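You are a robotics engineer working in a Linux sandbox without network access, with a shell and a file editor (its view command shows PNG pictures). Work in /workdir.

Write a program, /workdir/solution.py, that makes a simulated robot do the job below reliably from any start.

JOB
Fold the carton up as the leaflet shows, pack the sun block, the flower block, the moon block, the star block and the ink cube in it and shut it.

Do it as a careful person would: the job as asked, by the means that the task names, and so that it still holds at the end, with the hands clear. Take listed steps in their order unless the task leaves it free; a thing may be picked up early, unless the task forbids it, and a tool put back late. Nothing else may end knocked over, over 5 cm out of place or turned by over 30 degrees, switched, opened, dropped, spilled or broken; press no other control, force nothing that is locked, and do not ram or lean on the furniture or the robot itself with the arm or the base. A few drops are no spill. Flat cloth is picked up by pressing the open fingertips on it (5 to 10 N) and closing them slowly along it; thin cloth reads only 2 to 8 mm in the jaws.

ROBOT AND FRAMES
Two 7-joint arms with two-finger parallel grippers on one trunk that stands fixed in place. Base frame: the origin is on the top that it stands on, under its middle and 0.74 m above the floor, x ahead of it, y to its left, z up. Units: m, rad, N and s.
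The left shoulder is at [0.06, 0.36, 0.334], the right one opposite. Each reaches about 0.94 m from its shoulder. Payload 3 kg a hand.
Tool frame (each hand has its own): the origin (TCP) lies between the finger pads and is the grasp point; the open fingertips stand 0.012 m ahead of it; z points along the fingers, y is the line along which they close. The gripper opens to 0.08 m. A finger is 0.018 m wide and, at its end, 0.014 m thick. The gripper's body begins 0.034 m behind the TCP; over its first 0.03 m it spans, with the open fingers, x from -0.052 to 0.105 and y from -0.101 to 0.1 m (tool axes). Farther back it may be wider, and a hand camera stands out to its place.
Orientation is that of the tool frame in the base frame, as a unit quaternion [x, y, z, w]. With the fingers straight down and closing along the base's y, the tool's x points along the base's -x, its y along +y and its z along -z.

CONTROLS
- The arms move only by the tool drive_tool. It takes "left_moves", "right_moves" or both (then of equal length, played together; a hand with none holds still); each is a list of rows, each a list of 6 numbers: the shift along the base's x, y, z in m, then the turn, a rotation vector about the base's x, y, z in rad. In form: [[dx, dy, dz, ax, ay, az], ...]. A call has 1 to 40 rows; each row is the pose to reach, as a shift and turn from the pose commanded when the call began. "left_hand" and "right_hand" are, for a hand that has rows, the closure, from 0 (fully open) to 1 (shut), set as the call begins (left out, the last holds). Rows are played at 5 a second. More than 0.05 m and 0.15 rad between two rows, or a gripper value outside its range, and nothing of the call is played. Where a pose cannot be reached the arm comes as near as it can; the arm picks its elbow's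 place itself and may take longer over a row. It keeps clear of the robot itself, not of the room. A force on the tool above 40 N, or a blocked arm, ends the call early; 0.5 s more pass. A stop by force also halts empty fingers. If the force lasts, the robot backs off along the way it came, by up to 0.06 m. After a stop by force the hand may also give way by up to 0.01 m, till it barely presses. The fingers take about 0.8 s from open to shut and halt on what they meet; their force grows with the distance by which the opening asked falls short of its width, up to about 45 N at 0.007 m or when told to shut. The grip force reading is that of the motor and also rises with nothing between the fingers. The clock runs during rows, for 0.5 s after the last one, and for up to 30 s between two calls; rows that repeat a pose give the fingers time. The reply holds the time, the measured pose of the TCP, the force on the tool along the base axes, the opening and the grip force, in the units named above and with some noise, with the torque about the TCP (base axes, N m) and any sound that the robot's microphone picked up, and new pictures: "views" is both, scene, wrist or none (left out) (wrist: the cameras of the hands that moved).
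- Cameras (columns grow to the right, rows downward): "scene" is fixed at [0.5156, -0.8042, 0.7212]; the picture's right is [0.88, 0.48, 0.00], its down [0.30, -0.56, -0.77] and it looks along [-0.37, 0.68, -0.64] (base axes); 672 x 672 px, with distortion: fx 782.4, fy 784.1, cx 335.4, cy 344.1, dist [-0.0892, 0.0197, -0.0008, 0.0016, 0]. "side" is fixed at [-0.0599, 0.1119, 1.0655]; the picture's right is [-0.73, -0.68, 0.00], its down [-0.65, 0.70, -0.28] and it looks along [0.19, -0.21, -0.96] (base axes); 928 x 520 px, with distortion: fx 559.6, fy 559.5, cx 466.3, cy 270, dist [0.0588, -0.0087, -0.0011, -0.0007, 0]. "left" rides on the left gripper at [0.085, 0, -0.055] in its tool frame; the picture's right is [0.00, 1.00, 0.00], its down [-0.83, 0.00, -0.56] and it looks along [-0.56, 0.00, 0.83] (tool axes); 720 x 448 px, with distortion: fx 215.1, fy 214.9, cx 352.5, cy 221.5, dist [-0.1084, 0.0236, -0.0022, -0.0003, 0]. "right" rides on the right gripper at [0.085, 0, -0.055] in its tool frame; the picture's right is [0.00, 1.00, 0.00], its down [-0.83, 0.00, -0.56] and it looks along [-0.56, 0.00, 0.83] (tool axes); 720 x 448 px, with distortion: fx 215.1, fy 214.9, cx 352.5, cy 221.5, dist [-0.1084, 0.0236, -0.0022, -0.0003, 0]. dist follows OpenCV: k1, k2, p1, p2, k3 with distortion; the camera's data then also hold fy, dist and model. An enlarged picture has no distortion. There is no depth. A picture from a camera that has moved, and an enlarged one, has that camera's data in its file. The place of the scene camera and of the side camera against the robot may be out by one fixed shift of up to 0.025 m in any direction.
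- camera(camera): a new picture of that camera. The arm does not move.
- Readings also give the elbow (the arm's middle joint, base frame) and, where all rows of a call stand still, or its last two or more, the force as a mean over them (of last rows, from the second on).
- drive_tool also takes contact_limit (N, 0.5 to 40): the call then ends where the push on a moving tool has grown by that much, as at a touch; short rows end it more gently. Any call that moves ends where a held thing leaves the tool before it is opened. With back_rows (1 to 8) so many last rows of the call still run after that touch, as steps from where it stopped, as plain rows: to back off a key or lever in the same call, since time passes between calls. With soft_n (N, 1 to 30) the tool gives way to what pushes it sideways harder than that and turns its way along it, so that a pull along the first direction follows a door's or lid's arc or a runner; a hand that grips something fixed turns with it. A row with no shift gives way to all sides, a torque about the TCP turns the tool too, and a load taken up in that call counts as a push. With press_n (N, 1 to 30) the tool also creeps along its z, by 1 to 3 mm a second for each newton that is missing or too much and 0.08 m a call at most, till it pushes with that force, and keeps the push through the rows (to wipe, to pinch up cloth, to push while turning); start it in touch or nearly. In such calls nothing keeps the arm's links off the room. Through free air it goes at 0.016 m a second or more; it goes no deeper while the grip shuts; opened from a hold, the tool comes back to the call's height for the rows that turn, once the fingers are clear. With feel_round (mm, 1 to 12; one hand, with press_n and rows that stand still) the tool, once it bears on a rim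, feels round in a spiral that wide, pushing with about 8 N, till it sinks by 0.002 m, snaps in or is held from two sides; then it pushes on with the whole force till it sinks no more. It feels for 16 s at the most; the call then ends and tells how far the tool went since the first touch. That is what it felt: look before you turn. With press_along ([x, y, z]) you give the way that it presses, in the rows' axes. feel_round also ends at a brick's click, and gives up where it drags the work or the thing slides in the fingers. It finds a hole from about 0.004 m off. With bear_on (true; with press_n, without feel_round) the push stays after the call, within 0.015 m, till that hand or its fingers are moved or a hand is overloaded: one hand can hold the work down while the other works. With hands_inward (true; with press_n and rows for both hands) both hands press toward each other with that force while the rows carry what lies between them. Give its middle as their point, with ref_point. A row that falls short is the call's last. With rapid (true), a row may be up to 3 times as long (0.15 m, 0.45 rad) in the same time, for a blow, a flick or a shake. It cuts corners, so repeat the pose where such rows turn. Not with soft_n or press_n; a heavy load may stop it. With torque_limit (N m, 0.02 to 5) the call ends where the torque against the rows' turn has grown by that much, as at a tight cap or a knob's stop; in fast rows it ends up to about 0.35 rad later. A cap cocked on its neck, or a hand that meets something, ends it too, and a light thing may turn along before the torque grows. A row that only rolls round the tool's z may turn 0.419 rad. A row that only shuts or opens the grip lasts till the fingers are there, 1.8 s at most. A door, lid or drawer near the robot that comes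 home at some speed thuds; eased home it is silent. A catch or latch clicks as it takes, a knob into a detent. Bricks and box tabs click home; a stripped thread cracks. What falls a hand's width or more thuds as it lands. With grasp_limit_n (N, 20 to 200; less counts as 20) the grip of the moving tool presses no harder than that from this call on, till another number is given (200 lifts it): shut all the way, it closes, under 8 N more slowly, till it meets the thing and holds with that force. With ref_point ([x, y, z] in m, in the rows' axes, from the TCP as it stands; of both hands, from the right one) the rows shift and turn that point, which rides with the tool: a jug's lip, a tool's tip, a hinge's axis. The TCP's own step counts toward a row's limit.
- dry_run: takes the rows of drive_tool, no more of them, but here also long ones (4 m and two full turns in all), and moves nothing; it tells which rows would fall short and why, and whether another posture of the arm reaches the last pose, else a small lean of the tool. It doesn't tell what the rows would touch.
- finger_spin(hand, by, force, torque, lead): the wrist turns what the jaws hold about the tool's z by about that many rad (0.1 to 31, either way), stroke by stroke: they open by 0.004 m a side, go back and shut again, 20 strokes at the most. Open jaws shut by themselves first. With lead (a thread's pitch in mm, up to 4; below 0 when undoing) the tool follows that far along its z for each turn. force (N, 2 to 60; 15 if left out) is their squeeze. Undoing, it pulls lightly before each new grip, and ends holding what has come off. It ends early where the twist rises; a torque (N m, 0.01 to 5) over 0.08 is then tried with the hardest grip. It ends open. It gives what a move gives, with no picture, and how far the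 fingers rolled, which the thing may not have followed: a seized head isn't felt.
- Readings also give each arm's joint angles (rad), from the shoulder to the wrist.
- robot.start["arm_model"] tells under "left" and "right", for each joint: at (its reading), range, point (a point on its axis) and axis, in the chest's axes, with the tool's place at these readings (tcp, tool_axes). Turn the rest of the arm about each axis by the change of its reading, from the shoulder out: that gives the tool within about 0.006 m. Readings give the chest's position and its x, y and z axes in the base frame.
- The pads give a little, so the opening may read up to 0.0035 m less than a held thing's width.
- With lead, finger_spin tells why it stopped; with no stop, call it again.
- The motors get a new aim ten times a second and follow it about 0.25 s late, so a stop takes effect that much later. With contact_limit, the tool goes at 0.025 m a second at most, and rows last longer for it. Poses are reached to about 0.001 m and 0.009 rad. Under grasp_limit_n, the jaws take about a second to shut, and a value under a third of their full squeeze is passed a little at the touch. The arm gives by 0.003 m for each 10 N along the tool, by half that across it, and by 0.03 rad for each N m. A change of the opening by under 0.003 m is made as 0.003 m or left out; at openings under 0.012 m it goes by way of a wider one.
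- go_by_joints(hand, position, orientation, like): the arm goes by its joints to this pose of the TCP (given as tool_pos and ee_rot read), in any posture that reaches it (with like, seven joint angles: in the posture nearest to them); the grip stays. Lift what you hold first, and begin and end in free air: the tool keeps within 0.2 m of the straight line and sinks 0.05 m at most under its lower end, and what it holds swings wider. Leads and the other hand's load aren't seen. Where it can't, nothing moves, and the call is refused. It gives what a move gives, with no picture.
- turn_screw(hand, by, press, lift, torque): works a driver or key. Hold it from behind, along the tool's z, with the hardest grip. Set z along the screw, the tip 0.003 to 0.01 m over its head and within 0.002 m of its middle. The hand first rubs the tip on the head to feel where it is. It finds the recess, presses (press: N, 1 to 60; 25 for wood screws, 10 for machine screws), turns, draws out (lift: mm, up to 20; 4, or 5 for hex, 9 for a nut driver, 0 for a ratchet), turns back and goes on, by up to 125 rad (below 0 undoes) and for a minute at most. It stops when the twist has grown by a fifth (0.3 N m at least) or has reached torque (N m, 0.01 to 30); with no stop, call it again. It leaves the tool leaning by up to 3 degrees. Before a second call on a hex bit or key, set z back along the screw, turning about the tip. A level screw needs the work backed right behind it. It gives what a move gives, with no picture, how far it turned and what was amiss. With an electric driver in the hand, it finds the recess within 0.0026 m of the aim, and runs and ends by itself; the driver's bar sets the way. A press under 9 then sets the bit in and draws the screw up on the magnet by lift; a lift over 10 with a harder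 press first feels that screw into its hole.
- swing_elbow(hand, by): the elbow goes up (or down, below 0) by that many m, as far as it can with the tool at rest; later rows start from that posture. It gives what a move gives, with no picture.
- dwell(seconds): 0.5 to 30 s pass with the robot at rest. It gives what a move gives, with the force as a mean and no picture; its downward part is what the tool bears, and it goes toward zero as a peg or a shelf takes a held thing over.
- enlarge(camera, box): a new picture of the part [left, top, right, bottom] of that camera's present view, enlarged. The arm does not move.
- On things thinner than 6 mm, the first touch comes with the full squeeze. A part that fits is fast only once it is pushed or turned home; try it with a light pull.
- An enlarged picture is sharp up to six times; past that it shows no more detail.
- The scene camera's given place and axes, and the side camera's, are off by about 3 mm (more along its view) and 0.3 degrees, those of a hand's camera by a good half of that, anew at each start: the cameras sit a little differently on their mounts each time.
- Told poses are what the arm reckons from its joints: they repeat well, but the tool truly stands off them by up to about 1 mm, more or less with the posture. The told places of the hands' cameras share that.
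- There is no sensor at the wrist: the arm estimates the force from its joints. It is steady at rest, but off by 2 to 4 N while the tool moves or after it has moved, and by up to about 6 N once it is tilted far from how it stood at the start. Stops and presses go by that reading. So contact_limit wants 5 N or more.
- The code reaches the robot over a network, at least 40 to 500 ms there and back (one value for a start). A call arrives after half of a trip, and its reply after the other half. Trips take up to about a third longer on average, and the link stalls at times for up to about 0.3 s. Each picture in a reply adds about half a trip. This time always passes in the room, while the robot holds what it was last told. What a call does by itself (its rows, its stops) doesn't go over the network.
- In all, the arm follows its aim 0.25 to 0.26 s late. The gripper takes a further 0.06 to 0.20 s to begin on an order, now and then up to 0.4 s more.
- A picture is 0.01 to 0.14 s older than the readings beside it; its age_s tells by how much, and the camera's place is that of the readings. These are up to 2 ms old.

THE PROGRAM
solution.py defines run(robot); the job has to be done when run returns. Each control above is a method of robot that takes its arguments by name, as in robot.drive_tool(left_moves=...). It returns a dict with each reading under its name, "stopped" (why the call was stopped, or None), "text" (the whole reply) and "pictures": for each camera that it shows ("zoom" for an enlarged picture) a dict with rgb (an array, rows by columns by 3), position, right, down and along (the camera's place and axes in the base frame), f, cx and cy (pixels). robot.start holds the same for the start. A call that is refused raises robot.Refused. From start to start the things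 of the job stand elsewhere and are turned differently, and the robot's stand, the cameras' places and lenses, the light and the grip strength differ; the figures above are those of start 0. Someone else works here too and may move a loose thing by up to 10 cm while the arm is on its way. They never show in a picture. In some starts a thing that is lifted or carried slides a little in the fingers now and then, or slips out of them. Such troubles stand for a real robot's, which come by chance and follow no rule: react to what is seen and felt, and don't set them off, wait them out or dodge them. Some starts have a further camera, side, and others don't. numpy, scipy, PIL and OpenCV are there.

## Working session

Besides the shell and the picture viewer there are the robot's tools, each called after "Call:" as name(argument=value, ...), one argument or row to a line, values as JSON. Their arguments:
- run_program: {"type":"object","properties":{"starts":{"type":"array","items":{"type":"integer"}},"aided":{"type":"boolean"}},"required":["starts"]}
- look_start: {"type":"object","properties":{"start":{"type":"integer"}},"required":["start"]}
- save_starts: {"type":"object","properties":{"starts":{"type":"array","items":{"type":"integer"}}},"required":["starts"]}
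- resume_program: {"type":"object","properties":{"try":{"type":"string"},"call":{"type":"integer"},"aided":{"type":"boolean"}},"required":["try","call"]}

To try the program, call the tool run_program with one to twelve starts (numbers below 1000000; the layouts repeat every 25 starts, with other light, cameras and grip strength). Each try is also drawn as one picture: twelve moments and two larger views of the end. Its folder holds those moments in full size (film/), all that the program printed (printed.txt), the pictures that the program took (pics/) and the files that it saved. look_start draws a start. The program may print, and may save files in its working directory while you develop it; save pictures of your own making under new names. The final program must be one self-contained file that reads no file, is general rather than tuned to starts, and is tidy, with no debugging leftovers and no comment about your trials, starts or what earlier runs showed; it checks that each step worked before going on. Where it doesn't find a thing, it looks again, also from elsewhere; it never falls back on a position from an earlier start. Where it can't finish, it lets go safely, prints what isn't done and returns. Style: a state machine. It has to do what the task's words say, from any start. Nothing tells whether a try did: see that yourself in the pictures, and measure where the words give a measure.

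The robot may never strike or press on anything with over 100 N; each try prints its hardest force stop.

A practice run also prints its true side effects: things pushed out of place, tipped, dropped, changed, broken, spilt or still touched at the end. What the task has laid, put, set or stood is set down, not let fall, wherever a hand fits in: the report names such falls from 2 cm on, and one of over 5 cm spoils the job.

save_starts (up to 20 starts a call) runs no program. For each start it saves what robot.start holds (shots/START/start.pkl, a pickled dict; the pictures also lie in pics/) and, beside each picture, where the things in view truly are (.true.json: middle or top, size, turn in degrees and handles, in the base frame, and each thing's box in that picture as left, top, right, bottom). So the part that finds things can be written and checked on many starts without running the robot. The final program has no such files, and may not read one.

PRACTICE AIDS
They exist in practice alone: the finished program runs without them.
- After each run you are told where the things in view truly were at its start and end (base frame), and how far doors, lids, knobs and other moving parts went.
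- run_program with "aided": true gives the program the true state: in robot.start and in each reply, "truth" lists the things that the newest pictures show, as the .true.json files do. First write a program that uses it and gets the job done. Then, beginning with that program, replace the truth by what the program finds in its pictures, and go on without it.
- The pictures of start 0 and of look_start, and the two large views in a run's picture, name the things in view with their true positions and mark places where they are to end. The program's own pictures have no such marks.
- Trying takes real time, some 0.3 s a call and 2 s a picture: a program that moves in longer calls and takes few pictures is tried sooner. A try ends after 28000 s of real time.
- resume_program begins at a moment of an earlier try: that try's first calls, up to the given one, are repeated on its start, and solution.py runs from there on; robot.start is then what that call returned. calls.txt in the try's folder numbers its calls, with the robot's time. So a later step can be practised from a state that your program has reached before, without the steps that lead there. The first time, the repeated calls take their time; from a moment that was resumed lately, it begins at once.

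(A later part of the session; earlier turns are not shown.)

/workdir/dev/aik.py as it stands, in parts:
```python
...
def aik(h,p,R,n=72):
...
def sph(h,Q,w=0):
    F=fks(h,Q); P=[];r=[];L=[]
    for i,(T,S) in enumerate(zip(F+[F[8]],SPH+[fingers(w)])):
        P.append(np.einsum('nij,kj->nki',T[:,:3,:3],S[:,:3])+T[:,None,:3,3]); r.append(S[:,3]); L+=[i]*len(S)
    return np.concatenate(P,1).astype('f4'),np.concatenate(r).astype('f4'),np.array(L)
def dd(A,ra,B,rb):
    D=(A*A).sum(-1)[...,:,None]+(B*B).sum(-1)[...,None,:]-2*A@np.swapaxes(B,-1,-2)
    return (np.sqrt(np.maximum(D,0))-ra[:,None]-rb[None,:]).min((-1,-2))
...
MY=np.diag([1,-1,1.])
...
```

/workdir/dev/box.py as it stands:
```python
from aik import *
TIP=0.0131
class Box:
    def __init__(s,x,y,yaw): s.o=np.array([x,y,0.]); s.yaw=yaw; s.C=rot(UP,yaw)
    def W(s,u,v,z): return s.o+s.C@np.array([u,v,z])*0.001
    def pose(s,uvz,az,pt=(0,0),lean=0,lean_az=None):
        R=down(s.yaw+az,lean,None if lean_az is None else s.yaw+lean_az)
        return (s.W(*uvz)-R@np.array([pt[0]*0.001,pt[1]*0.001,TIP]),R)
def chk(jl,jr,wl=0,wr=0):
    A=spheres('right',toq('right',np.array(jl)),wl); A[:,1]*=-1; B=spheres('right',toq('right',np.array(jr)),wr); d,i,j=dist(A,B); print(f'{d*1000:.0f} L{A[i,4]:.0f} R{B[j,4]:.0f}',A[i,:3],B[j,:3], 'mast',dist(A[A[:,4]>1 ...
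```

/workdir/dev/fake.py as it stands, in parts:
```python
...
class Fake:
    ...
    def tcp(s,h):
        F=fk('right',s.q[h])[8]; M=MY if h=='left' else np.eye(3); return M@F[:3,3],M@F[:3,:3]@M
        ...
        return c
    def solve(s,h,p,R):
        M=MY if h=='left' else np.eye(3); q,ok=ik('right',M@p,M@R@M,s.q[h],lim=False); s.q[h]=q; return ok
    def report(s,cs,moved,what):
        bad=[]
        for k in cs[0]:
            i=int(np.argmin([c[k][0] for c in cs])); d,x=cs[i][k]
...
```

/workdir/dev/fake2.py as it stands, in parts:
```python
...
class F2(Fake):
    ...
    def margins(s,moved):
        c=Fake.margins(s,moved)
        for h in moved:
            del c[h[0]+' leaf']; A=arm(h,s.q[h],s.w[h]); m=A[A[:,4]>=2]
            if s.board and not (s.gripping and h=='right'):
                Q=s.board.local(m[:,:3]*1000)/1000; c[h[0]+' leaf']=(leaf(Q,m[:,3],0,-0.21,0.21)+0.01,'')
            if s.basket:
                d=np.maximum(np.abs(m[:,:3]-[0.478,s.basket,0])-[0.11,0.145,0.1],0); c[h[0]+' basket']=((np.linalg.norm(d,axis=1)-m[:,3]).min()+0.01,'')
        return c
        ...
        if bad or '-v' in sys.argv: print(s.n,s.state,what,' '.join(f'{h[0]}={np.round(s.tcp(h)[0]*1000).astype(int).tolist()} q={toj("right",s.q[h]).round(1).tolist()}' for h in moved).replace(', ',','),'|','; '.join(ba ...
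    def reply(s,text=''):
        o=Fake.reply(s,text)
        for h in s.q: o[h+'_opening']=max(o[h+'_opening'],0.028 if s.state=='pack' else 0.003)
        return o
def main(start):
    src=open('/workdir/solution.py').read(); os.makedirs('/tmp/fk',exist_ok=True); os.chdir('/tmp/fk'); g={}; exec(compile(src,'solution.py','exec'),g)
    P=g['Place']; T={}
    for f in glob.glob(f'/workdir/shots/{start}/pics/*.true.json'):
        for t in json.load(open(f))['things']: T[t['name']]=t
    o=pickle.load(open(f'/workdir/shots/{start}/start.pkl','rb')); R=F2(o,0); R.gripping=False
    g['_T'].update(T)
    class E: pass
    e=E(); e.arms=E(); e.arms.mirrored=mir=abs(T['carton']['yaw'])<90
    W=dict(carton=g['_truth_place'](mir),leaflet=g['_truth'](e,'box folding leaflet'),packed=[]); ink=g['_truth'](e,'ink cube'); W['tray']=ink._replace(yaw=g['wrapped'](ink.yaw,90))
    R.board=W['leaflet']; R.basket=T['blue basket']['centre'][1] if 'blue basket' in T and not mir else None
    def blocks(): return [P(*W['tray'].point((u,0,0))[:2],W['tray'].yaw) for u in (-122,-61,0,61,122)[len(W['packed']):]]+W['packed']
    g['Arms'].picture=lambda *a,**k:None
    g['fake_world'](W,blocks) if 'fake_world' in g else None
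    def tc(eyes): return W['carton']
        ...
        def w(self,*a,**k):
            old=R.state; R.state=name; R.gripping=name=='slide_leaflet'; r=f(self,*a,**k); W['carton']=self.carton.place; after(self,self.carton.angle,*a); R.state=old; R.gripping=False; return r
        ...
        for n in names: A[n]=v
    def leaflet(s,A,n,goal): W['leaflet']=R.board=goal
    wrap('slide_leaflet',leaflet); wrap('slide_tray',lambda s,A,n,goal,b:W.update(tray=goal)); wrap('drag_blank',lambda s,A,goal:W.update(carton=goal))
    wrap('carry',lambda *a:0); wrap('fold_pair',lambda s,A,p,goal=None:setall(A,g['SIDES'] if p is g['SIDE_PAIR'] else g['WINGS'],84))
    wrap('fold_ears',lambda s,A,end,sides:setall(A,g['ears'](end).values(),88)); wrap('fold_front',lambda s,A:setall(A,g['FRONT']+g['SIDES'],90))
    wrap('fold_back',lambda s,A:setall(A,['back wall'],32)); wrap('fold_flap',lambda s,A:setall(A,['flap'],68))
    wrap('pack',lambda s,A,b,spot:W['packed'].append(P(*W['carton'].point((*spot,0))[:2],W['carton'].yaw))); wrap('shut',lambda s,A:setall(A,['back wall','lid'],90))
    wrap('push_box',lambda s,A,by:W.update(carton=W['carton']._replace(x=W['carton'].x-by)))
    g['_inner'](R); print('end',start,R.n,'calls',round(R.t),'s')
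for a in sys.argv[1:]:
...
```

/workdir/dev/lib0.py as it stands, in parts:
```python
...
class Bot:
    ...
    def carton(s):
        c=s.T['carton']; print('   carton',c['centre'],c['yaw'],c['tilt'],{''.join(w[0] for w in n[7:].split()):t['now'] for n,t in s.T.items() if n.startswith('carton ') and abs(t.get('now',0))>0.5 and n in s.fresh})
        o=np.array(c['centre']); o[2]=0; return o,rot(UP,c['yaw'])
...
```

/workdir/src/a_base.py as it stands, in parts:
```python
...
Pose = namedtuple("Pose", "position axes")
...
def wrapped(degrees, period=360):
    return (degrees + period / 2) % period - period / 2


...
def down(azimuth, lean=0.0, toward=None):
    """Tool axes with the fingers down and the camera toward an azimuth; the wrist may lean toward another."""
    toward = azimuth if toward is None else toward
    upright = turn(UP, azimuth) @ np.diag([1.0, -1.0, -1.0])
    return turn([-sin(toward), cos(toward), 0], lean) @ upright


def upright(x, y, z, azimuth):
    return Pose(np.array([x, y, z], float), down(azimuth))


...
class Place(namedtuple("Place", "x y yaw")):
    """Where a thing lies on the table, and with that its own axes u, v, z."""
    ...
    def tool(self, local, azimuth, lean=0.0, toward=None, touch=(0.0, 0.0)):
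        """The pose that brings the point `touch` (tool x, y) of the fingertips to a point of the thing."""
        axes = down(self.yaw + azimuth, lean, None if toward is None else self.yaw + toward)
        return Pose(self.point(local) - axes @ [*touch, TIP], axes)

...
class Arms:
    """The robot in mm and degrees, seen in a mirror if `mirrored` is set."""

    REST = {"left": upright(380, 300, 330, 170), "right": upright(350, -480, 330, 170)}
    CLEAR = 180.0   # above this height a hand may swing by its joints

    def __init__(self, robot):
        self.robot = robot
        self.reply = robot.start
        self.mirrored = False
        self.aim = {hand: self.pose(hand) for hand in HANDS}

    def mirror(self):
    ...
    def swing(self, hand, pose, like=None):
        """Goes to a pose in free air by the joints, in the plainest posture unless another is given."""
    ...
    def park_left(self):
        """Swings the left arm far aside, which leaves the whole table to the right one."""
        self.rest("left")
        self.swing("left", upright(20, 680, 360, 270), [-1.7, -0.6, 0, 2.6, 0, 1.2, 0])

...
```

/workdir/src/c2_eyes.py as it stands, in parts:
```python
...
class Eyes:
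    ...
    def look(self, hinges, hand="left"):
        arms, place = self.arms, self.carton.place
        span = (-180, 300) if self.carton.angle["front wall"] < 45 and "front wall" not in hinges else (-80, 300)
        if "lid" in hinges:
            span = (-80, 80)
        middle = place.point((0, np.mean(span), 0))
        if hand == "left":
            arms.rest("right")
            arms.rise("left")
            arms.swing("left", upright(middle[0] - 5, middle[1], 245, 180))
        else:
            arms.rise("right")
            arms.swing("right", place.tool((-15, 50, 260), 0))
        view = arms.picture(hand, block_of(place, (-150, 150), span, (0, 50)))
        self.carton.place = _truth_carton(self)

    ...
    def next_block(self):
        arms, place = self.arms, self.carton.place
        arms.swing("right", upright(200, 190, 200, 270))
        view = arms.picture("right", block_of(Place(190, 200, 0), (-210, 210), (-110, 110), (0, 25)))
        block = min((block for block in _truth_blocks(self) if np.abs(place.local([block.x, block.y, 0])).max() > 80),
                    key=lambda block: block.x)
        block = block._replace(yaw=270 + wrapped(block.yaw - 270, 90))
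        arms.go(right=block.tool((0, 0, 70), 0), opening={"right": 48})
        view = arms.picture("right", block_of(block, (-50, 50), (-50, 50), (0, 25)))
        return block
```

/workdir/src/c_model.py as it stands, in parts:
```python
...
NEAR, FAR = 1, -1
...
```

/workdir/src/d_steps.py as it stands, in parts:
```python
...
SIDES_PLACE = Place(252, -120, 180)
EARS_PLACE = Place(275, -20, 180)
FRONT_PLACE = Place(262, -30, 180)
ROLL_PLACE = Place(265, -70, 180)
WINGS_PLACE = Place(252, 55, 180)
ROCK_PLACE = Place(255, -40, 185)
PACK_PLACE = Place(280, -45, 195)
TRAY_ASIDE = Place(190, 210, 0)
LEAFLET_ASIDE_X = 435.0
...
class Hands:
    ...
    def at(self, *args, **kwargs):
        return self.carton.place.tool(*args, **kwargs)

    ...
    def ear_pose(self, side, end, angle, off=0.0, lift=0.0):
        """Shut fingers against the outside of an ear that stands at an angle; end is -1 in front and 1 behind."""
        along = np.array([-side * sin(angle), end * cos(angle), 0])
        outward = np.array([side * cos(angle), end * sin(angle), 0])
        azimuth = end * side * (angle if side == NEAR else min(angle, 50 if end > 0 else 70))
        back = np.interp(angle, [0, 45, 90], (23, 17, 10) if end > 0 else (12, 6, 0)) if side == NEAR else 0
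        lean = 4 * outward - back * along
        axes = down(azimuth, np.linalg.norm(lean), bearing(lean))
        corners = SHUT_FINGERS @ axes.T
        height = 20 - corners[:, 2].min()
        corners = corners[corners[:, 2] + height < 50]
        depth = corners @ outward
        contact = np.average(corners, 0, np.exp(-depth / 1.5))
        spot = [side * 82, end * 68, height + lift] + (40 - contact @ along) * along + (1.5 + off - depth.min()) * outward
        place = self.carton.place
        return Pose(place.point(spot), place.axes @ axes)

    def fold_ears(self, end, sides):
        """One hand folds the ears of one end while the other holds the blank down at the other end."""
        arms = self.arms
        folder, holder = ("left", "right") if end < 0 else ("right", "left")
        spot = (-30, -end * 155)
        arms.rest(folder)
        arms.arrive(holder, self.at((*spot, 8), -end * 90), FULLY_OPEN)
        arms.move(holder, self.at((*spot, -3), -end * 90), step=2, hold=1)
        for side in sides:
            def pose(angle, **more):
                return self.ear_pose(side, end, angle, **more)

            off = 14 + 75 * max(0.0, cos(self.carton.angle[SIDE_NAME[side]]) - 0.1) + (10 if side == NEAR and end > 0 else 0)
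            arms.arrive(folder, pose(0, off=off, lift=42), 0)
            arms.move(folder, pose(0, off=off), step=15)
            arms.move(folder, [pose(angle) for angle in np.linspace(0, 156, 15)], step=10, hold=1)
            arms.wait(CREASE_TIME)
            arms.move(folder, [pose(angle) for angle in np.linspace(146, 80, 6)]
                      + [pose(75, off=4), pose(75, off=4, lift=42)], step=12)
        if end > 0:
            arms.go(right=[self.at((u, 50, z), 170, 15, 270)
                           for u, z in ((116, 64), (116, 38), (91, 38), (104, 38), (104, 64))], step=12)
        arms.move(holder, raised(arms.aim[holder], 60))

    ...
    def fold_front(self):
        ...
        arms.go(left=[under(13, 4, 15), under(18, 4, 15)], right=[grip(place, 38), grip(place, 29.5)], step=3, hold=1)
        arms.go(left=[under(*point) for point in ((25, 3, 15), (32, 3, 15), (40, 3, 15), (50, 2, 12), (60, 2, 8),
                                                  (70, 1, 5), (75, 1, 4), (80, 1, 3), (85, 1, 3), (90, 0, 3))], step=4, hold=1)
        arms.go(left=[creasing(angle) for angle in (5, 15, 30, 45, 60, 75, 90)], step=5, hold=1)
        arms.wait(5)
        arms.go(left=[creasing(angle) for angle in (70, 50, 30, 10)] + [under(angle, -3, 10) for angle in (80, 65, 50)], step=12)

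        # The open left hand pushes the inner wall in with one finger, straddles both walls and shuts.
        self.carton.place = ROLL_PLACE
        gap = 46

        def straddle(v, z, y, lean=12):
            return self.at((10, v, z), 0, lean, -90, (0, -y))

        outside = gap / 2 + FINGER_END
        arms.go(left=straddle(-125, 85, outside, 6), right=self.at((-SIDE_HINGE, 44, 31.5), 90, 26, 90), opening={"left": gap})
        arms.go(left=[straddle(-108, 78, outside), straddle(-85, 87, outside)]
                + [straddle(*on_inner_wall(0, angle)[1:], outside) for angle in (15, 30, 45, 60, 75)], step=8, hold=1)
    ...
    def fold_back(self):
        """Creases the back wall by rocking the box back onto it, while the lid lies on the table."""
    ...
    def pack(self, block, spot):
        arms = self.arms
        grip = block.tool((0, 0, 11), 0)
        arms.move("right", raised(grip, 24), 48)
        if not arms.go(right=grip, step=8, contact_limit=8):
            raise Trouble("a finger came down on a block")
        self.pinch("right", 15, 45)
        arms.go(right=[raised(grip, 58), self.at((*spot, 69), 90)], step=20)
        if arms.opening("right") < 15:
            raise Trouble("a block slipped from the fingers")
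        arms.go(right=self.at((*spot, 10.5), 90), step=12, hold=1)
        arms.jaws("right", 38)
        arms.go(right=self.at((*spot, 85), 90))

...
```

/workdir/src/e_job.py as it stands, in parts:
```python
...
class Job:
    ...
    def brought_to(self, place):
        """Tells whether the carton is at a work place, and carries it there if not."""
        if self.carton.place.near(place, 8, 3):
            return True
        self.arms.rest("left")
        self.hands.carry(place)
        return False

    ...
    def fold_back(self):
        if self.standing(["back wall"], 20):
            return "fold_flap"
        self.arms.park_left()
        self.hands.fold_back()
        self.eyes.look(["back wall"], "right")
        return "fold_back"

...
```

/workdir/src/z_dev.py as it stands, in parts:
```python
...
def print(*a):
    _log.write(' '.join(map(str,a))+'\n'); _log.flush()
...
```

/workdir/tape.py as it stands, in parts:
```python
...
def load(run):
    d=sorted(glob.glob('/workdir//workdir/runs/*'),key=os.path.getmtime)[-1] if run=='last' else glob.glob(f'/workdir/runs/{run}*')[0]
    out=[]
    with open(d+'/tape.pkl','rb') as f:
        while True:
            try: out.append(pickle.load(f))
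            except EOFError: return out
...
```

```bash
cd /workdir; python3 - <<'E'
def sub(f,*pairs):
    s=open(f).read()
    for a,b in pairs:
        assert a in s,(f,a)
        s=s.replace(a,b)
    open(f,'w').write(s)
sub('src/a_base.py',('CLEAR = 180.0','CLEAR = 140.0'))
sub('src/d_steps.py',
('EARS_PLACE = Place(275, -20, 180)','EARS_PLACE = Place(275, -25, 180)'),
('FRONT_PLACE = Place(262, -30, 180)\nROLL_PLACE = Place(265, -70, 180)','FRONT_PLACE = Place(262, -115, 180)'),
('        self.carton.place = ROLL_PLACE\n',''),
('PACK_PLACE = Place(280, -45, 195)','PACK_PLACE = Place(280, -50, 195)'),
('TRAY_ASIDE = Place(190, 210, 0)','TRAY_ASIDE = Place(180, 205, 0)'),
('azimuth = end * side * (angle if side == NEAR else min(angle, 50 if end > 0 else 70))',
 'azimuth = end * side * (angle if side == NEAR else min(angle, 50) if end > 0 else np.clip(angle, 32, 60))'),
('spot = (-30, -end * 155)','spot = (-30, 140) if end < 0 else (15, -150)'),
('''        grip = block.tool((0, 0, 11), 0)
''','''        grip = block.tool((0, 0, 11), 0, 12)
'''),
('self.at((*spot, 69), 90)','self.at((*spot, 69), 90, 12)'),('self.at((*spot, 10.5), 90)','self.at((*spot, 10.5), 90, 12)'),('self.at((*spot, 85), 90)','self.at((*spot, 85), 90, 12)'),
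)
sub('src/c2_eyes.py',
('arms.swing("left", upright(middle[0] - 5, middle[1], 245, 180))','arms.swing("left", Pose(np.array([np.clip(middle[0] + 25, 240, 330), max(middle[1], -150), 260]), down(180, 20, 0)))'),
('arms.swing("right", upright(200, 190, 200, 270))','arms.swing("right", upright(200, 170, 200, 270))'),
('block = block._replace(yaw=270 + wrapped(block.yaw - 270, 90))','azimuth = 270 if block.x < 210 else 180\n        block = block._replace(yaw=azimuth + wrapped(block.yaw - azimuth, 90))'),
('block.tool((0, 0, 70), 0)','block.tool((0, 0, 70), 0, 12)'))
sub('src/e_job.py',('''        self.arms.park_left()
        self.hands.fold_back()
''','''        if not self.brought_to(ROCK_PLACE):
            self.eyes.look(())
            return "fold_back"
        self.arms.park_left()
        self.hands.fold_back()
'''))
sub('dev/fake2.py',('[0.11,0.145,0.1]','[0.11,0.145,0.085]'),('(np.linalg.norm(d,axis=1)-m[:,3]).min()+0.01','(np.linalg.norm(d,axis=1)-m[:,3]).min()'),
("            if s.basket:","            c[h[0]+' flip']=(0.02+(1.3-abs(s.q[h][4]))*0.03,'')\n            if s.basket:"),
("    def reply(s,text=''):","""    def solve(s,h,p,R):
        s.line.append((s.n,s.state,h,p,R,s.w[h],False)); return Fake.solve(s,h,p,R)
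    def go_by_joints(s,hand,position,orientation,like=None):
        o=Fake.go_by_joints(s,hand,position,orientation,like); s.line.append((s.n,s.state,hand,*s.tcp(hand),s.w[hand],s.q[hand].copy())); return o
    def reply(s,text=''):"""),
("R.gripping=False\n    g['_T']","R.gripping=False; R.line=[]\n    g['_T']"),
("    g['_inner'](R);","    g['_inner'](R); pickle.dump(R.line,open('/tmp/fk/line.pkl','wb'));"))
E
cat > dev/plan2.py <<'E'
"plan2.py CALL [CALL]: best postures for the swings at these calls of the last ./fk run (one per hand, jointly)"
import sys,pickle; sys.path.insert(0,'/workdir/dev')
from box import *
line=pickle.load(open('/tmp/fk/line.pkl','rb'))
def step(h,q,p,R):
    M=MY if h=='left' else np.eye(3); return ik('right',M@p,M@R@M,q,it=5,lim=False)[0]
def segment(n):
    i=next(k for k,e in enumerate(line) if e[0]==n and e[6] is not False); h=line[i][2]; idx=[i]
    for k in range(i+1,len(line)):
        if line[k][2]==h:
            if line[k][6] is not False: break
            idx.append(k)
    return h,idx,k
def margins(h,T,w):
    P,r,L=sph('right',T,w)
    if h=='left': P[...,1]*=-1
    m=L>=2; t=(L>=3)&(L<9); o='left' if h=='right' else 'right'; OB=np.array([[*BASE[o][:2],z] for z in (0.03,0.1,0.17,0.25,0.33)],'f4')
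    d=np.maximum(np.abs(P[:,m]-[0.478,0.29,0])-[0.11,0.145,0.085],0)
    c=dict(mast=dd(P[:,m],r[m],MAST[:,:3].astype('f4'),MAST[:,3]),own=np.minimum(dd(P[:,L>=6],r[L>=6],P[:,L<=2],r[L<=2]),dd(P[:,L>=8],r[L>=8],P[:,L==5],r[L==5])+0.02),
      leaf=leaf(P[:,m],r[m],0.435,y1=0.2)+0.01,basket=(np.linalg.norm(d,axis=2)-r[m]).min(1),lim=np.minimum(T-LO,HI-T).min(1)*0.3,obase=dd(P[:,m],r[m],OB,np.full(5,0.072)),flip=0.02+(1.3-np.abs(T[:,4]))*0.03)
    return P,r,L,c
def cands(n):
    h,idx,end=segment(n); M=MY if h=='left' else np.eye(3); e=line[idx[0]]; Q=aik('right',M@e[3],M@e[4]@M,360)
    Q=Q[(np.abs(Q[:,2])<1.3)&(Q[:,1]>-1.1)&(np.abs(Q[:,4])<1.5)]; pick=[e[6]]; out=[]
    for q in Q[np.argsort(np.abs(Q[:,2]))]:
        if all(np.abs(q-k).max()>0.2 for k in pick): pick.append(q)
    use=[idx[0]]
    for k in idx[1:]:
        a,b=line[use[-1]],line[k]
        if np.linalg.norm(a[3]-b[3])>0.012 or np.abs(a[4]-b[4]).max()>0.07: use.append(k)
    for q in pick:
        T=[q]
        for k in use[1:]: T.append(step(h,T[-1],line[k][3],line[k][4]))
        T=np.array(T); P,r,L,c=margins(h,T,0.03); out.append(dict(q=T,P=P,r=r,L=L,c=c,use=np.array(use),end=end))
    return h,out
def soft(c): return -np.log(sum(np.exp(-v.min()/0.006) for v in c.values())+np.exp(-0.045/0.006))*0.006
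def txt(a): return ' '.join(f"{k}={v.min()*1000:.0f}@{line[a['use'][v.argmin()]][0]}" for k,v in a['c'].items() if v.min()<0.03)+' '+str(toj('right',a['q'][0]).round(1).tolist())
for arg in sys.argv[1:]:
    S=[cands(int(n)) for n in arg.split(',')]; print('==',arg,[h for h,_ in S])
    if len(S)==1:
        C=S[0][1]
        for a in [C[0]]+sorted(C,key=lambda a:-soft(a['c'])+0.002*abs(a['q'][0,2]))[:2]: print('  ',txt(a))
        continue
    A,B=S[0][1],S[1][1]; a,b=A[0],B[0]; t=np.union1d(a['use'],b['use']); t=t[(t>=max(a['use'][0],b['use'][0]))&(t<min(a['end'],b['end']))]
    ia,ib=np.searchsorted(a['use'],t,'right')-1,np.searchsorted(b['use'],t,'right')-1; res=[]
    top=lambda C:[C[0]]+sorted(C[1:],key=lambda a:-soft(a['c']))[:10]
    for a in top(A):
        for b in top(B):
            ma=(a['L']>=1)&(a['L']<8); mb=b['L']>=1; mh=a['L']>=8; mc=(b['L']>=1)&(b['L']<8)
            D=np.minimum(dd(a['P'][ia][:,ma],a['r'][ma],b['P'][ib][:,mb],b['r'][mb]),dd(a['P'][ia][:,mh],a['r'][mh],b['P'][ib][:,mc],b['r'][mc]))
            res.append((soft({**a['c'],**{k+'2':v for k,v in b['c'].items()},'arms':D-0.008})-0.001*(abs(a['q'][0,2])+abs(b['q'][0,2])),D,a,b))
    for s,D,a,b in [res[0]]+sorted(res,key=lambda x:-x[0])[:2]: print(f'   arms={D.min()*1000:.0f}@{line[t[D.argmin()]][0]} | {txt(a)} | {txt(b)}')
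E
./fk 7 -v | grep -E 'joints|\| .' | cut -c1-200
```

```text
2  joints r=[350,-480,400] q=[-0.4,-0.8,-0.0,2.6,-0.0,1.3,-0.2] | 
3  joints l=[250,0,400] q=[1.1,-0.4,-0.1,2.3,0.2,1.4,0.9] | 
4  joints r=[350,-480,330] q=[-0.4,-0.8,-0.0,2.8,-0.0,1.1,-0.2] | 
5  joints l=[440,-130,420] q=[0.9,0.2,0.0,1.6,-0.0,1.4,0.9] | 
6  joints l=[380,300,330] q=[0.2,-0.7,-0.0,2.7,-0.0,1.1,0.0] | 
7 slide_leaflet joints r=[487,-257,341] q=[0.0,-0.0,0.1,2.0,0.1,1.6,-1.4] | 
14  joints r=[350,-480,330] q=[-0.4,-0.8,-0.0,2.8,-0.0,1.1,-0.2] | 
15  joints l=[440,-130,420] q=[0.9,0.2,0.0,1.6,-0.0,1.4,0.9] | 
16  joints l=[380,300,330] q=[0.2,-0.7,-0.0,2.7,-0.0,1.1,0.0] | 
17  joints r=[200,130,200] q=[1.3,0.1,-0.0,2.3,0.0,0.7,-0.3] | 
18 slide_tray joints r=[190,81,140] q=[1.3,0.1,0.0,2.5,-0.0,0.5,-1.9] | 
25  joints r=[200,130,200] q=[1.3,0.1,-0.0,2.3,0.0,0.7,-0.3] | 
26  joints r=[350,-480,330] q=[-0.4,-0.8,-0.0,2.8,-0.0,1.1,-0.2] | 
27  joints l=[240,-150,260] q=[1.1,0.1,0.0,2.1,0.3,1.1,1.0] | 
28 drag_blank joints l=[171,-135,140] q=[1.4,0.2,-0.0,2.4,0.0,0.6,1.0] | 
33  joints l=[240,-150,260] q=[1.1,0.1,0.0,2.1,0.3,1.1,1.0] | 
34 fold_pair joints l=[127,-140,143] q=[1.7,0.2,-0.2,2.4,0.1,0.6,1.4] | 
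36 fold_pair joints r=[387,-140,143] q=[-0.1,-0.1,0.7,2.7,0.1,0.5,0.5] | 
38 fold_pair  l=[106,-140,19] q=[1.6,0.5,-0.1,2.3,0.2,0.3,1.3] r=[398,-140,19] q=[0.1,0.4,0.3,2.6,-0.7,0.2,1.1] | l mast 13@5/7
39 fold_pair  l=[106,-140,11] q=[1.6,0.5,-0.1,2.3,0.2,0.3,1.3] r=[398,-140,11] q=[0.1,0.4,0.3,2.6,-0.8,0.2,1.2] | l mast 13@0/5
48 fold_pair  l=[114,-140,17] q=[1.7,0.5,-0.2,2.3,0.1,0.3,1.4] r=[390,-140,17] q=[0.1,0.4,0.4,2.6,-0.7,0.2,1.1] | l mast 6@9/13
54 fold_pair  l=[161,-140,50] q=[1.5,0.4,-0.1,2.3,0.2,0.4,1.3] | l mast 16@0/17
60  joints r=[350,-480,330] q=[-0.4,-0.8,-0.0,2.8,-0.0,1.1,-0.2] | 
62  joints l=[277,-150,260] q=[1.1,0.2,-0.0,2.0,0.3,1.1,0.9] | 
63  joints l=[380,300,330] q=[0.2,-0.7,-0.0,2.7,-0.0,1.1,0.0] | 
64 carry joints r=[337,-140,140] q=[0.7,-0.2,0.0,2.9,0.0,0.4,-0.9] | 
71  joints r=[350,-480,330] q=[-0.4,-0.8,-0.0,2.8,-0.0,1.1,-0.2] | 
72  joints l=[300,-85,260] q=[1.1,0.1,-0.1,2.2,0.3,1.1,0.8] | 
73 fold_ears joints l=[380,300,330] q=[0.2,-0.7,-0.0,2.7,-0.0,1.1,0.0] | 
74 fold_ears joints r=[305,-165,140] q=[0.7,-0.3,0.0,3.0,0.0,0.4,-0.9] | r lim 12J4@15/16
75 fold_ears  r=[305,-165,21] q=[0.7,0.3,-0.0,2.9,-0.0,-0.1,-0.9] | r lim 12J4@0/6
77 fold_ears joints l=[392,71,140] q=[0.7,0.1,-0.0,2.6,0.1,0.6,1.2] | 
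79 fold_ears  l=[392,71,34] q=[0.7,0.4,0.0,2.5,0.2,0.3,1.1] | l basket -7@2/3
80 fold_ears  l=[318,12,34] q=[1.2,0.4,-0.2,2.6,0.3,0.1,1.8] | l basket -0@0/22
84 fold_ears joints l=[167,90,140] q=[1.2,-0.3,0.1,2.9,-0.2,0.7,1.4] | 
90 fold_ears  r=[305,-165,70] q=[0.7,0.0,0.0,3.0,-0.0,0.1,-0.9] | r lim 18J4@1/2
91 fold_ears  r=[305,-165,140] q=[0.7,-0.3,0.0,3.0,0.0,0.4,-0.9] | r lim 12J4@1/2
92 fold_ears joints r=[350,-480,330] q=[-0.4,-0.8,-0.0,2.8,-0.0,1.1,-0.2] | r lim 12J4@0/16
94 fold_ears joints l=[260,125,140] q=[0.9,-0.3,-0.0,3.0,-0.0,0.4,-0.7] | l lim 8J4@15/16
95 fold_ears  l=[260,125,21] q=[0.9,0.3,0.0,2.9,0.0,-0.1,-0.7] | l lim 8J4@0/6; l basket 10@3/6
96 fold_ears  l=[260,125,10] q=[0.9,0.3,0.0,2.9,0.0,-0.1,-0.7] | l basket 10@5/7
97 fold_ears joints r=[383,-133,140] q=[0.6,-0.0,-0.0,2.7,0.1,0.5,0.5] | 
104 fold_ears joints r=[157,-143,140] q=[1.1,-0.4,0.1,3.0,-0.2,0.9,1.4] | r lim 16J4@15/16
105 fold_ears  r=[157,-143,79] q=[1.1,-0.1,0.2,3.0,-0.3,0.6,1.5] | r lim 14J4@0/5
107 fold_ears  r=[223,-55,35] q=[0.8,0.4,0.1,2.5,-2.6,-0.1,0.8] | r flip -20@30/32
109 fold_ears  r=[234,-120,78] q=[1.0,0.0,-0.2,2.9,-1.4,0.1,0.8] | r flip -19@0/17
110 fold_ears  r=[171,-72,77] q=[1.3,0.0,-0.1,2.8,-0.2,0.5,-1.6] | r lim 10J4@4/25
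111 fold_ears  l=[260,125,70] q=[0.9,0.0,-0.0,3.0,0.0,0.1,-0.7] | l lim 14J4@1/2; l basket 11@0/2
113  joints r=[350,-480,330] q=[-0.4,-0.8,-0.0,2.8,-0.0,1.1,-0.2] | 
114   l=[260,125,140] q=[0.9,-0.3,-0.0,3.0,-0.0,0.4,-0.7] | l lim 8J4@1/2
115  joints l=[300,-85,260] q=[1.1,0.1,-0.1,2.2,0.3,1.1,0.8] | l lim 8J4@0/16
116  joints l=[380,300,330] q=[0.2,-0.7,-0.0,2.7,-0.0,1.1,0.0] | 
117 fold_front joints r=[360,-71,140] q=[0.7,-0.0,0.1,2.7,1.0,0.3,-1.7] | 
118 fold_front  r=[360,-71,82] q=[0.7,0.2,0.1,2.6,1.3,0.2,-2.0] | r flip 19@1/4
119 fold_front  r=[360,-71,44] q=[0.7,0.3,0.2,2.6,1.6,0.2,-2.3] | r flip 12@4/5
120 fold_front  r=[357,-71,44] q=[0.7,0.3,0.2,2.6,1.6,0.2,-2.3] | r flip 11@0/6
121 fold_front  r=[344,-161,58] q=[0.6,0.2,0.1,2.8,1.6,0.2,-2.4] | r flip 10@5/13
122 fold_front joints l=[317,83,140] q=[1.0,-0.1,-0.1,2.9,0.7,0.2,-1.3] | 
123 fold_front  l=[317,83,16] q=[1.0,0.4,-0.1,2.6,1.8,0.2,-2.4] | l flip 5@4/7; l basket 17@4/7
124 fold_front  l=[317,66,16] q=[1.1,0.4,-0.1,2.5,1.8,0.2,-2.3] | l flip 5@0/7; l basket 20@0/7
125 fold_front  l=[317,62,32] q=[1.1,0.3,-0.1,2.6,1.6,0.2,-2.2] r=[344,-161,42] q=[0.6,0.2,0.1,2.7,1.7,0.2,-2.6] | l flip 7@0/8; r flip 8@6/8
126 fold_front  l=[317,-32,106] q=[1.5,0.2,-0.5,2.5,0.3,0.4,-0.8] | arms 14L6R5@38/40; l flip 10@0/40
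127 fold_front  l=[307,-72,61] q=[1.1,0.4,0.1,2.4,1.2,0.1,-1.6] | arms 13L5R6@19/21
129 fold_front  l=[317,38,80] q=[1.2,0.2,-0.2,2.7,0.9,0.2,-1.4] | arms 15L6R5@4/17
130 fold_front  l=[252,48,94] q=[1.7,0.0,-0.6,2.9,0.4,0.2,0.7] r=[344,-165,43] q=[0.5,0.2,0.1,2.7,1.8,0.4,-2.7] | r flip 5@12/13
132 fold_front  l=[252,-60,38] q=[1.5,0.4,-0.2,2.5,1.2,0.2,0.1] | arms 16L8R8@10/12
133 fold_front  r=[344,-165,45] q=[0.5,0.2,0.1,2.7,1.8,0.4,-2.7] | arms 15L8R8@0/4; r flip 6@0/4
134 fold_front  r=[344,-247,93] q=[0.5,-0.1,0.0,3.0,0.8,0.2,-1.9] | r lim 14J4@4/5; r flip 9@0/5
146   r=[344,-247,140] q=[0.3,-0.3,0.1,3.0,0.5,0.4,-1.6] | r lim -0J4@1/2
147  joints r=[350,-480,330] q=[-0.4,-0.8,-0.0,2.8,-0.0,1.1,-0.2] | r lim -0J4@0/16
149  joints l=[287,-150,260] q=[1.0,0.2,0.0,2.0,0.3,1.2,0.9] | 
150  joints l=[380,300,330] q=[0.2,-0.7,-0.0,2.7,-0.0,1.1,0.0] | 
151 carry joints r=[344,-135,140] q=[0.7,-0.1,0.0,2.8,0.0,0.4,-0.9] | 
158  joints r=[350,-480,330] q=[-0.4,-0.8,-0.0,2.8,-0.0,1.1,-0.2] | 
159  joints l=[277,-55,260] q=[1.0,-0.0,0.0,2.3,0.3,1.1,0.8] | 
160 fold_pair joints l=[139,-145,143] q=[1.7,0.2,-0.2,2.4,0.1,0.6,1.4] | 
162 fold_pair joints r=[375,-145,143] q=[-0.1,-0.1,0.7,2.8,0.2,0.5,0.5] | arms 12L6R5@15/16
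163 fold_pair  r=[375,-145,143] q=[-0.1,-0.1,0.7,2.8,0.2,0.5,0.5] | arms 12L6R5@0/3
173 fold_pair  l=[127,-145,17] q=[1.6,0.5,-0.2,2.3,0.2,0.3,1.3] r=[377,-145,17] q=[0.1,0.4,0.3,2.7,-0.7,0.2,1.1] | l mast 18@7/11
179 fold_pair  l=[164,-145,40] q=[1.6,0.5,-0.2,2.3,0.1,0.3,1.3] | l mast 18@0/14
185  joints r=[350,-480,330] q=[-0.4,-0.8,-0.0,2.8,-0.0,1.1,-0.2] | 
187  joints l=[277,-55,260] q=[1.0,-0.0,0.0,2.3,0.3,1.1,0.8] | 
188  joints l=[380,300,330] q=[0.2,-0.7,-0.0,2.7,-0.0,1.1,0.0] | 
189 carry joints r=[334,35,140] q=[1.0,0.1,-0.0,2.5,0.0,0.5,-0.6] | 
196  joints r=[350,-480,330] q=[-0.4,-0.8,-0.0,2.8,-0.0,1.1,-0.2] | 
197  joints l=[290,-150,260] q=[1.0,0.2,0.0,2.0,0.3,1.2,0.9] | 
198  joints l=[380,300,330] q=[0.2,-0.7,-0.0,2.7,-0.0,1.1,0.0] | 
199  joints l=[20,680,360] q=[-1.7,-0.7,-0.0,2.7,-0.0,1.2,-0.1] | 
200 fold_back joints r=[333,7,140] q=[1.1,0.3,-0.0,2.2,-0.3,1.2,-0.4] | 
204 fold_back  r=[344,-114,120] q=[0.4,-0.0,0.2,2.8,1.6,0.6,-2.6] | r flip 11@22/25
206 fold_back  r=[333,7,42] q=[1.0,0.5,0.0,2.2,-0.4,1.0,-0.3] | r flip 12@0/13
210  joints r=[307,-94,273] q=[0.8,-0.5,0.0,2.7,0.0,0.9,0.6] | 
214 fold_flap  r=[356,-238,112] q=[0.6,0.2,0.2,2.6,-0.9,1.2,1.3] | r lim 16J4@5/25
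219  joints r=[307,-94,273] q=[0.8,-0.5,0.0,2.7,0.0,0.9,0.6] | 
221  joints r=[200,170,200] q=[1.3,0.2,0.0,2.2,-0.0,0.8,-0.3] | 
222   r=[58,202,83] q=[1.5,0.4,0.0,2.3,-0.1,0.2,0.1] | r mast -5@6/7
223 pack  r=[58,202,48] q=[1.5,0.5,0.0,2.3,-0.1,0.1,0.1] | r mast -5@1/2
224 pack  r=[58,202,24] q=[1.5,0.6,0.0,2.3,-0.1,0.1,0.1] | r mast -5@0/3
225 pack  r=[58,202,24] q=[1.5,0.6,0.0,2.3,-0.1,0.1,0.1] | r mast -5@0/5
226 pack  r=[301,-18,82] q=[0.2,0.2,0.7,2.7,0.1,0.1,-1.1] | r mast -5@1/20
231  joints r=[200,170,200] q=[1.3,0.2,0.0,2.2,-0.0,0.8,-0.3] | 
241  joints r=[200,170,200] q=[1.3,0.2,0.0,2.2,-0.0,0.8,-0.3] | 
251  joints r=[200,170,200] q=[1.3,0.2,0.0,2.2,-0.0,0.8,-0.3] | 
261  joints r=[200,170,200] q=[1.3,0.2,0.0,2.2,-0.0,0.8,-0.3] | 
271 shut joints r=[349,-135,183] q=[-0.1,-0.4,0.8,2.8,0.5,0.7,-1.5] | 
274 shut joints l=[380,300,330] q=[0.2,-0.7,-0.0,2.7,-0.0,1.1,0.0] | 
275 shut joints l=[363,47,171] q=[0.3,-0.1,0.5,2.7,0.4,0.4,-0.9] | 
277 shut  l=[359,61,33] q=[0.4,0.4,0.4,2.7,0.3,-0.1,-0.9] | l basket 11@4/6
281 shut  l=[350,93,78] q=[0.1,0.2,0.7,2.8,0.3,-0.0,-0.9] | l basket 10@2/8
283 shut joints l=[268,70,82] q=[0.8,0.1,0.3,2.9,0.5,0.0,-0.8] | 
292  joints r=[350,-480,330] q=[-0.4,-0.8,-0.0,2.8,-0.0,1.1,-0.2] | 
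294  joints l=[305,-50,260] q=[0.9,-0.0,0.1,2.2,0.3,1.1,0.8] | 
295  joints l=[380,300,330] q=[0.2,-0.7,-0.0,2.7,-0.0,1.1,0.0] | 
296 push_box joints r=[382,-23,140] q=[0.7,0.2,0.0,2.3,0.2,0.8,0.4] | 
302  joints r=[350,-480,330] q=[-0.4,-0.8,-0.0,2.8,-0.0,1.1,-0.2] | 
303  joints l=[305,-50,260] q=[0.9,-0.0,0.1,2.2,0.3,1.1,0.8] | 
304  joints l=[380,300,330] q=[0.2,-0.7,-0.0,2.7,-0.0,1.1,0.0] | 
305  joints r=[200,130,200] q=[1.3,0.1,-0.0,2.3,0.0,0.7,-0.3] | 
306 slide_tray joints r=[210,169,140] q=[1.3,0.3,-0.0,2.2,0.0,0.6,-1.8] | 
313  joints r=[200,130,200] q=[1.3,0.1,-0.0,2.3,0.0,0.7,-0.3] | 
314  joints r=[350,-480,330] q=[-0.4,-0.8,-0.0,2.8,-0.0,1.1,-0.2] | 
315  joints l=[440,-130,420] q=[0.9,0.2,0.0,1.6,-0.0,1.4,0.9] | 
316  joints l=[380,300,330] q=[0.2,-0.7,-0.0,2.7,-0.0,1.1,0.0] | 
317 slide_leaflet joints r=[617,-254,341] q=[0.1,0.4,0.0,1.5,0.1,1.8,-1.4] | 
324  joints r=[350,-480,330] q=[-0.4,-0.8,-0.0,2.8,-0.0,1.1,-0.2] | 
325  joints l=[440,-130,420] q=[0.9,0.2,0.0,1.6,-0.0,1.4,0.9] | 
326  joints l=[380,300,330] q=[0.2,-0.7,-0.0,2.7,-0.0,1.1,0.0] | 
```

```bash
cd /workdir; time python3 dev/plan2.py 34,36 74,77 74,84 94,97 94,104 117,122 160,162 200 210 221 271,275 271,283 | cut -c1-250
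```

```text
== 34,36 ['left', 'right']
   arms=34@36 | mast=6@48 [1.7, 0.2, -0.2, 2.4, 0.1, 0.6, 1.4] | leaf=26@48 [-0.1, -0.1, 0.7, 2.7, 0.1, 0.5, 0.5]
   arms=33@36 | mast=16@48 lim=29@55 [0.9, 0.2, 0.5, 2.4, -0.2, 0.6, 1.6] | leaf=26@48 [0.1, -0.1, 0.5, 2.7, 0.1, 0.5, 0.5]
   arms=34@36 | mast=16@48 lim=29@55 [0.9, 0.2, 0.5, 2.4, -0.2, 0.6, 1.6] | leaf=26@48 [-0.1, -0.1, 0.7, 2.7, 0.1, 0.5, 0.5]
== 74,77 ['right', 'left']
   arms=57@80 | lim=12@91 [0.7, -0.3, 0.0, 3.0, 0.0, 0.4, -0.9] | leaf=25@79 basket=-7@79 [0.7, 0.1, -0.0, 2.6, 0.1, 0.6, 1.2]
   arms=57@80 | lim=12@91 [0.7, -0.3, 0.0, 3.0, 0.0, 0.4, -0.9] | leaf=25@79 basket=-7@79 [0.7, 0.1, -0.0, 2.6, 0.1, 0.6, 1.2]
   arms=57@80 | lim=13@74 [0.5, -0.3, 0.2, 3.0, 0.2, 0.4, -1.0] | leaf=25@79 basket=-7@79 [0.7, 0.1, -0.0, 2.6, 0.1, 0.6, 1.2]
== 74,84 ['right', 'left']
   arms=48@87 | lim=12@91 [0.7, -0.3, 0.0, 3.0, 0.0, 0.4, -0.9] | lim=22@93 flip=21@87 [1.2, -0.3, 0.1, 2.9, -0.2, 0.7, 1.4]
   arms=48@87 | lim=16@75 flip=29@75 [0.1, -0.3, 0.7, 3.0, 0.5, 0.5, -1.2] | lim=22@93 flip=26@89 [1.4, -0.3, -0.2, 2.9, -0.3, 0.7, 1.5]
   arms=48@87 | lim=16@75 flip=29@75 [0.1, -0.3, 0.7, 3.0, 0.5, 0.5, -1.2] | lim=22@93 flip=30@89 [1.6, -0.3, -0.4, 2.9, -0.4, 0.7, 1.6]
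== 94,97 ['left', 'right']
   arms=64@100 | basket=10@95 lim=8@114 [0.9, -0.3, -0.0, 3.0, -0.0, 0.4, -0.7] |  [0.6, -0.0, -0.0, 2.7, 0.1, 0.5, 0.5]
   arms=64@100 | basket=10@95 lim=14@95 flip=24@95 [0.2, -0.4, 0.9, 3.0, 0.7, 0.5, -1.1] |  [0.6, -0.0, -0.0, 2.7, 0.1, 0.5, 0.5]
   arms=64@100 | basket=10@95 lim=12@95 flip=29@95 [0.3, -0.4, 0.7, 3.0, 0.5, 0.5, -1.0] |  [0.6, -0.0, -0.0, 2.7, 0.1, 0.5, 0.5]
== 94,104 ['left', 'right']
   arms=49@110 | basket=10@95 lim=8@114 [0.9, -0.3, -0.0, 3.0, -0.0, 0.4, -0.7] | lim=10@110 flip=-20@107 [1.1, -0.4, 0.1, 3.0, -0.2, 0.9, 1.4]
   arms=49@110 | basket=10@95 lim=8@114 [0.9, -0.3, -0.0, 3.0, -0.0, 0.4, -0.7] | lim=6@110 flip=0@107 [0.6, -0.4, 0.8, 3.0, 0.2, 0.9, 1.2]
   arms=49@110 | basket=10@95 lim=8@94 [0.7, -0.3, 0.2, 3.0, 0.2, 0.4, -0.8] | lim=6@110 flip=0@107 [0.6, -0.4, 0.8, 3.0, 0.2, 0.9, 1.2]
== 117,122 ['right', 'left']
   arms=13@127 | lim=-0@146 flip=6@130 [0.7, -0.0, 0.1, 2.7, 1.0, 0.3, -1.7] | basket=17@123 flip=5@123 [1.0, -0.1, -0.1, 2.9, 0.7, 0.2, -1.3]
   arms=13@127 | lim=-0@146 flip=6@130 [0.7, -0.0, 0.1, 2.7, 1.0, 0.3, -1.7] | basket=17@123 flip=27@126 [0.1, -0.2, 0.8, 2.8, 1.0, 0.3, -1.5]
   arms=13@127 | lim=-0@146 flip=6@130 [0.7, -0.0, 0.1, 2.7, 1.0, 0.3, -1.7] | basket=17@123 flip=27@122 [-0.1, -0.2, 1.1, 2.8, 1.1, 0.4, -1.6]
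== 160,162 ['left', 'right']
   arms=12@162 | mast=20@180 [1.7, 0.2, -0.2, 2.4, 0.1, 0.6, 1.4] |  [-0.1, -0.1, 0.7, 2.8, 0.2, 0.5, 0.5]
   arms=19@162 | mast=21@164 [1.4, 0.2, -0.0, 2.4, 0.0, 0.6, 1.4] | flip=25@171 [1.6, -0.2, -1.1, 2.8, -0.4, 0.5, 0.9]
   arms=19@162 | mast=21@164 [1.2, 0.2, 0.2, 2.4, -0.1, 0.6, 1.5] | flip=25@171 [1.6, -0.2, -1.1, 2.8, -0.4, 0.5, 0.9]
== 200 ['right']
   flip=11@204 [1.1, 0.3, -0.0, 2.2, -0.3, 1.2, -0.4]
    [0.2, 0.5, 0.9, 2.2, -0.7, 1.3, -0.2]
   lim=24@204 [0.4, 0.4, 0.7, 2.2, -0.6, 1.3, -0.2]
== 210 ['right']
   lim=16@214 [0.8, -0.5, 0.0, 2.7, 0.0, 0.9, 0.6]
    [1.5, -0.6, -0.6, 2.7, -0.4, 1.0, 0.9]
   lim=21@214 [1.2, -0.5, -0.4, 2.7, -0.3, 0.9, 0.8]
== 221 ['right']
   mast=-5@223 [1.3, 0.2, 0.0, 2.2, -0.0, 0.8, -0.3]
   flip=24@224 [0.2, 0.4, 1.2, 2.2, -0.5, 0.9, 0.1]
   mast=23@222 flip=29@224 [0.4, 0.3, 1.0, 2.2, -0.4, 0.8, -0.0]
== 271,275 ['right', 'left']
   arms=66@279 |  [-0.1, -0.4, 0.8, 2.8, 0.5, 0.7, -1.5] | basket=10@281 [0.3, -0.1, 0.5, 2.7, 0.4, 0.4, -0.9]
   arms=50@282 | flip=29@288 [0.6, -0.3, 0.0, 2.8, 0.0, 0.6, -1.2] | basket=10@281 [0.3, -0.1, 0.5, 2.7, 0.4, 0.4, -0.9]
   arms=55@282 |  [0.4, -0.3, 0.2, 2.8, 0.1, 0.6, -1.3] | basket=10@281 [0.3, -0.1, 0.5, 2.7, 0.4, 0.4, -0.9]
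== 271,283 ['right', 'left']
   arms=34@285 |  [-0.1, -0.4, 0.8, 2.8, 0.5, 0.7, -1.5] | lim=22@293 [0.8, 0.1, 0.3, 2.9, 0.5, 0.0, -0.8]
   arms=52@285 |  [-0.3, -0.5, 1.0, 2.8, 0.6, 0.7, -1.6] | lim=28@293 [0.6, 0.1, 0.4, 2.9, 0.3, 0.0, -0.6]
   arms=52@285 |  [-0.3, -0.5, 1.0, 2.8, 0.6, 0.7, -1.6] |  [-0.1, 0.2, 0.9, 2.9, -0.8, 0.1, 0.1]
real	0m7.440s
user	0m7.469s
sys	0m0.170s
```

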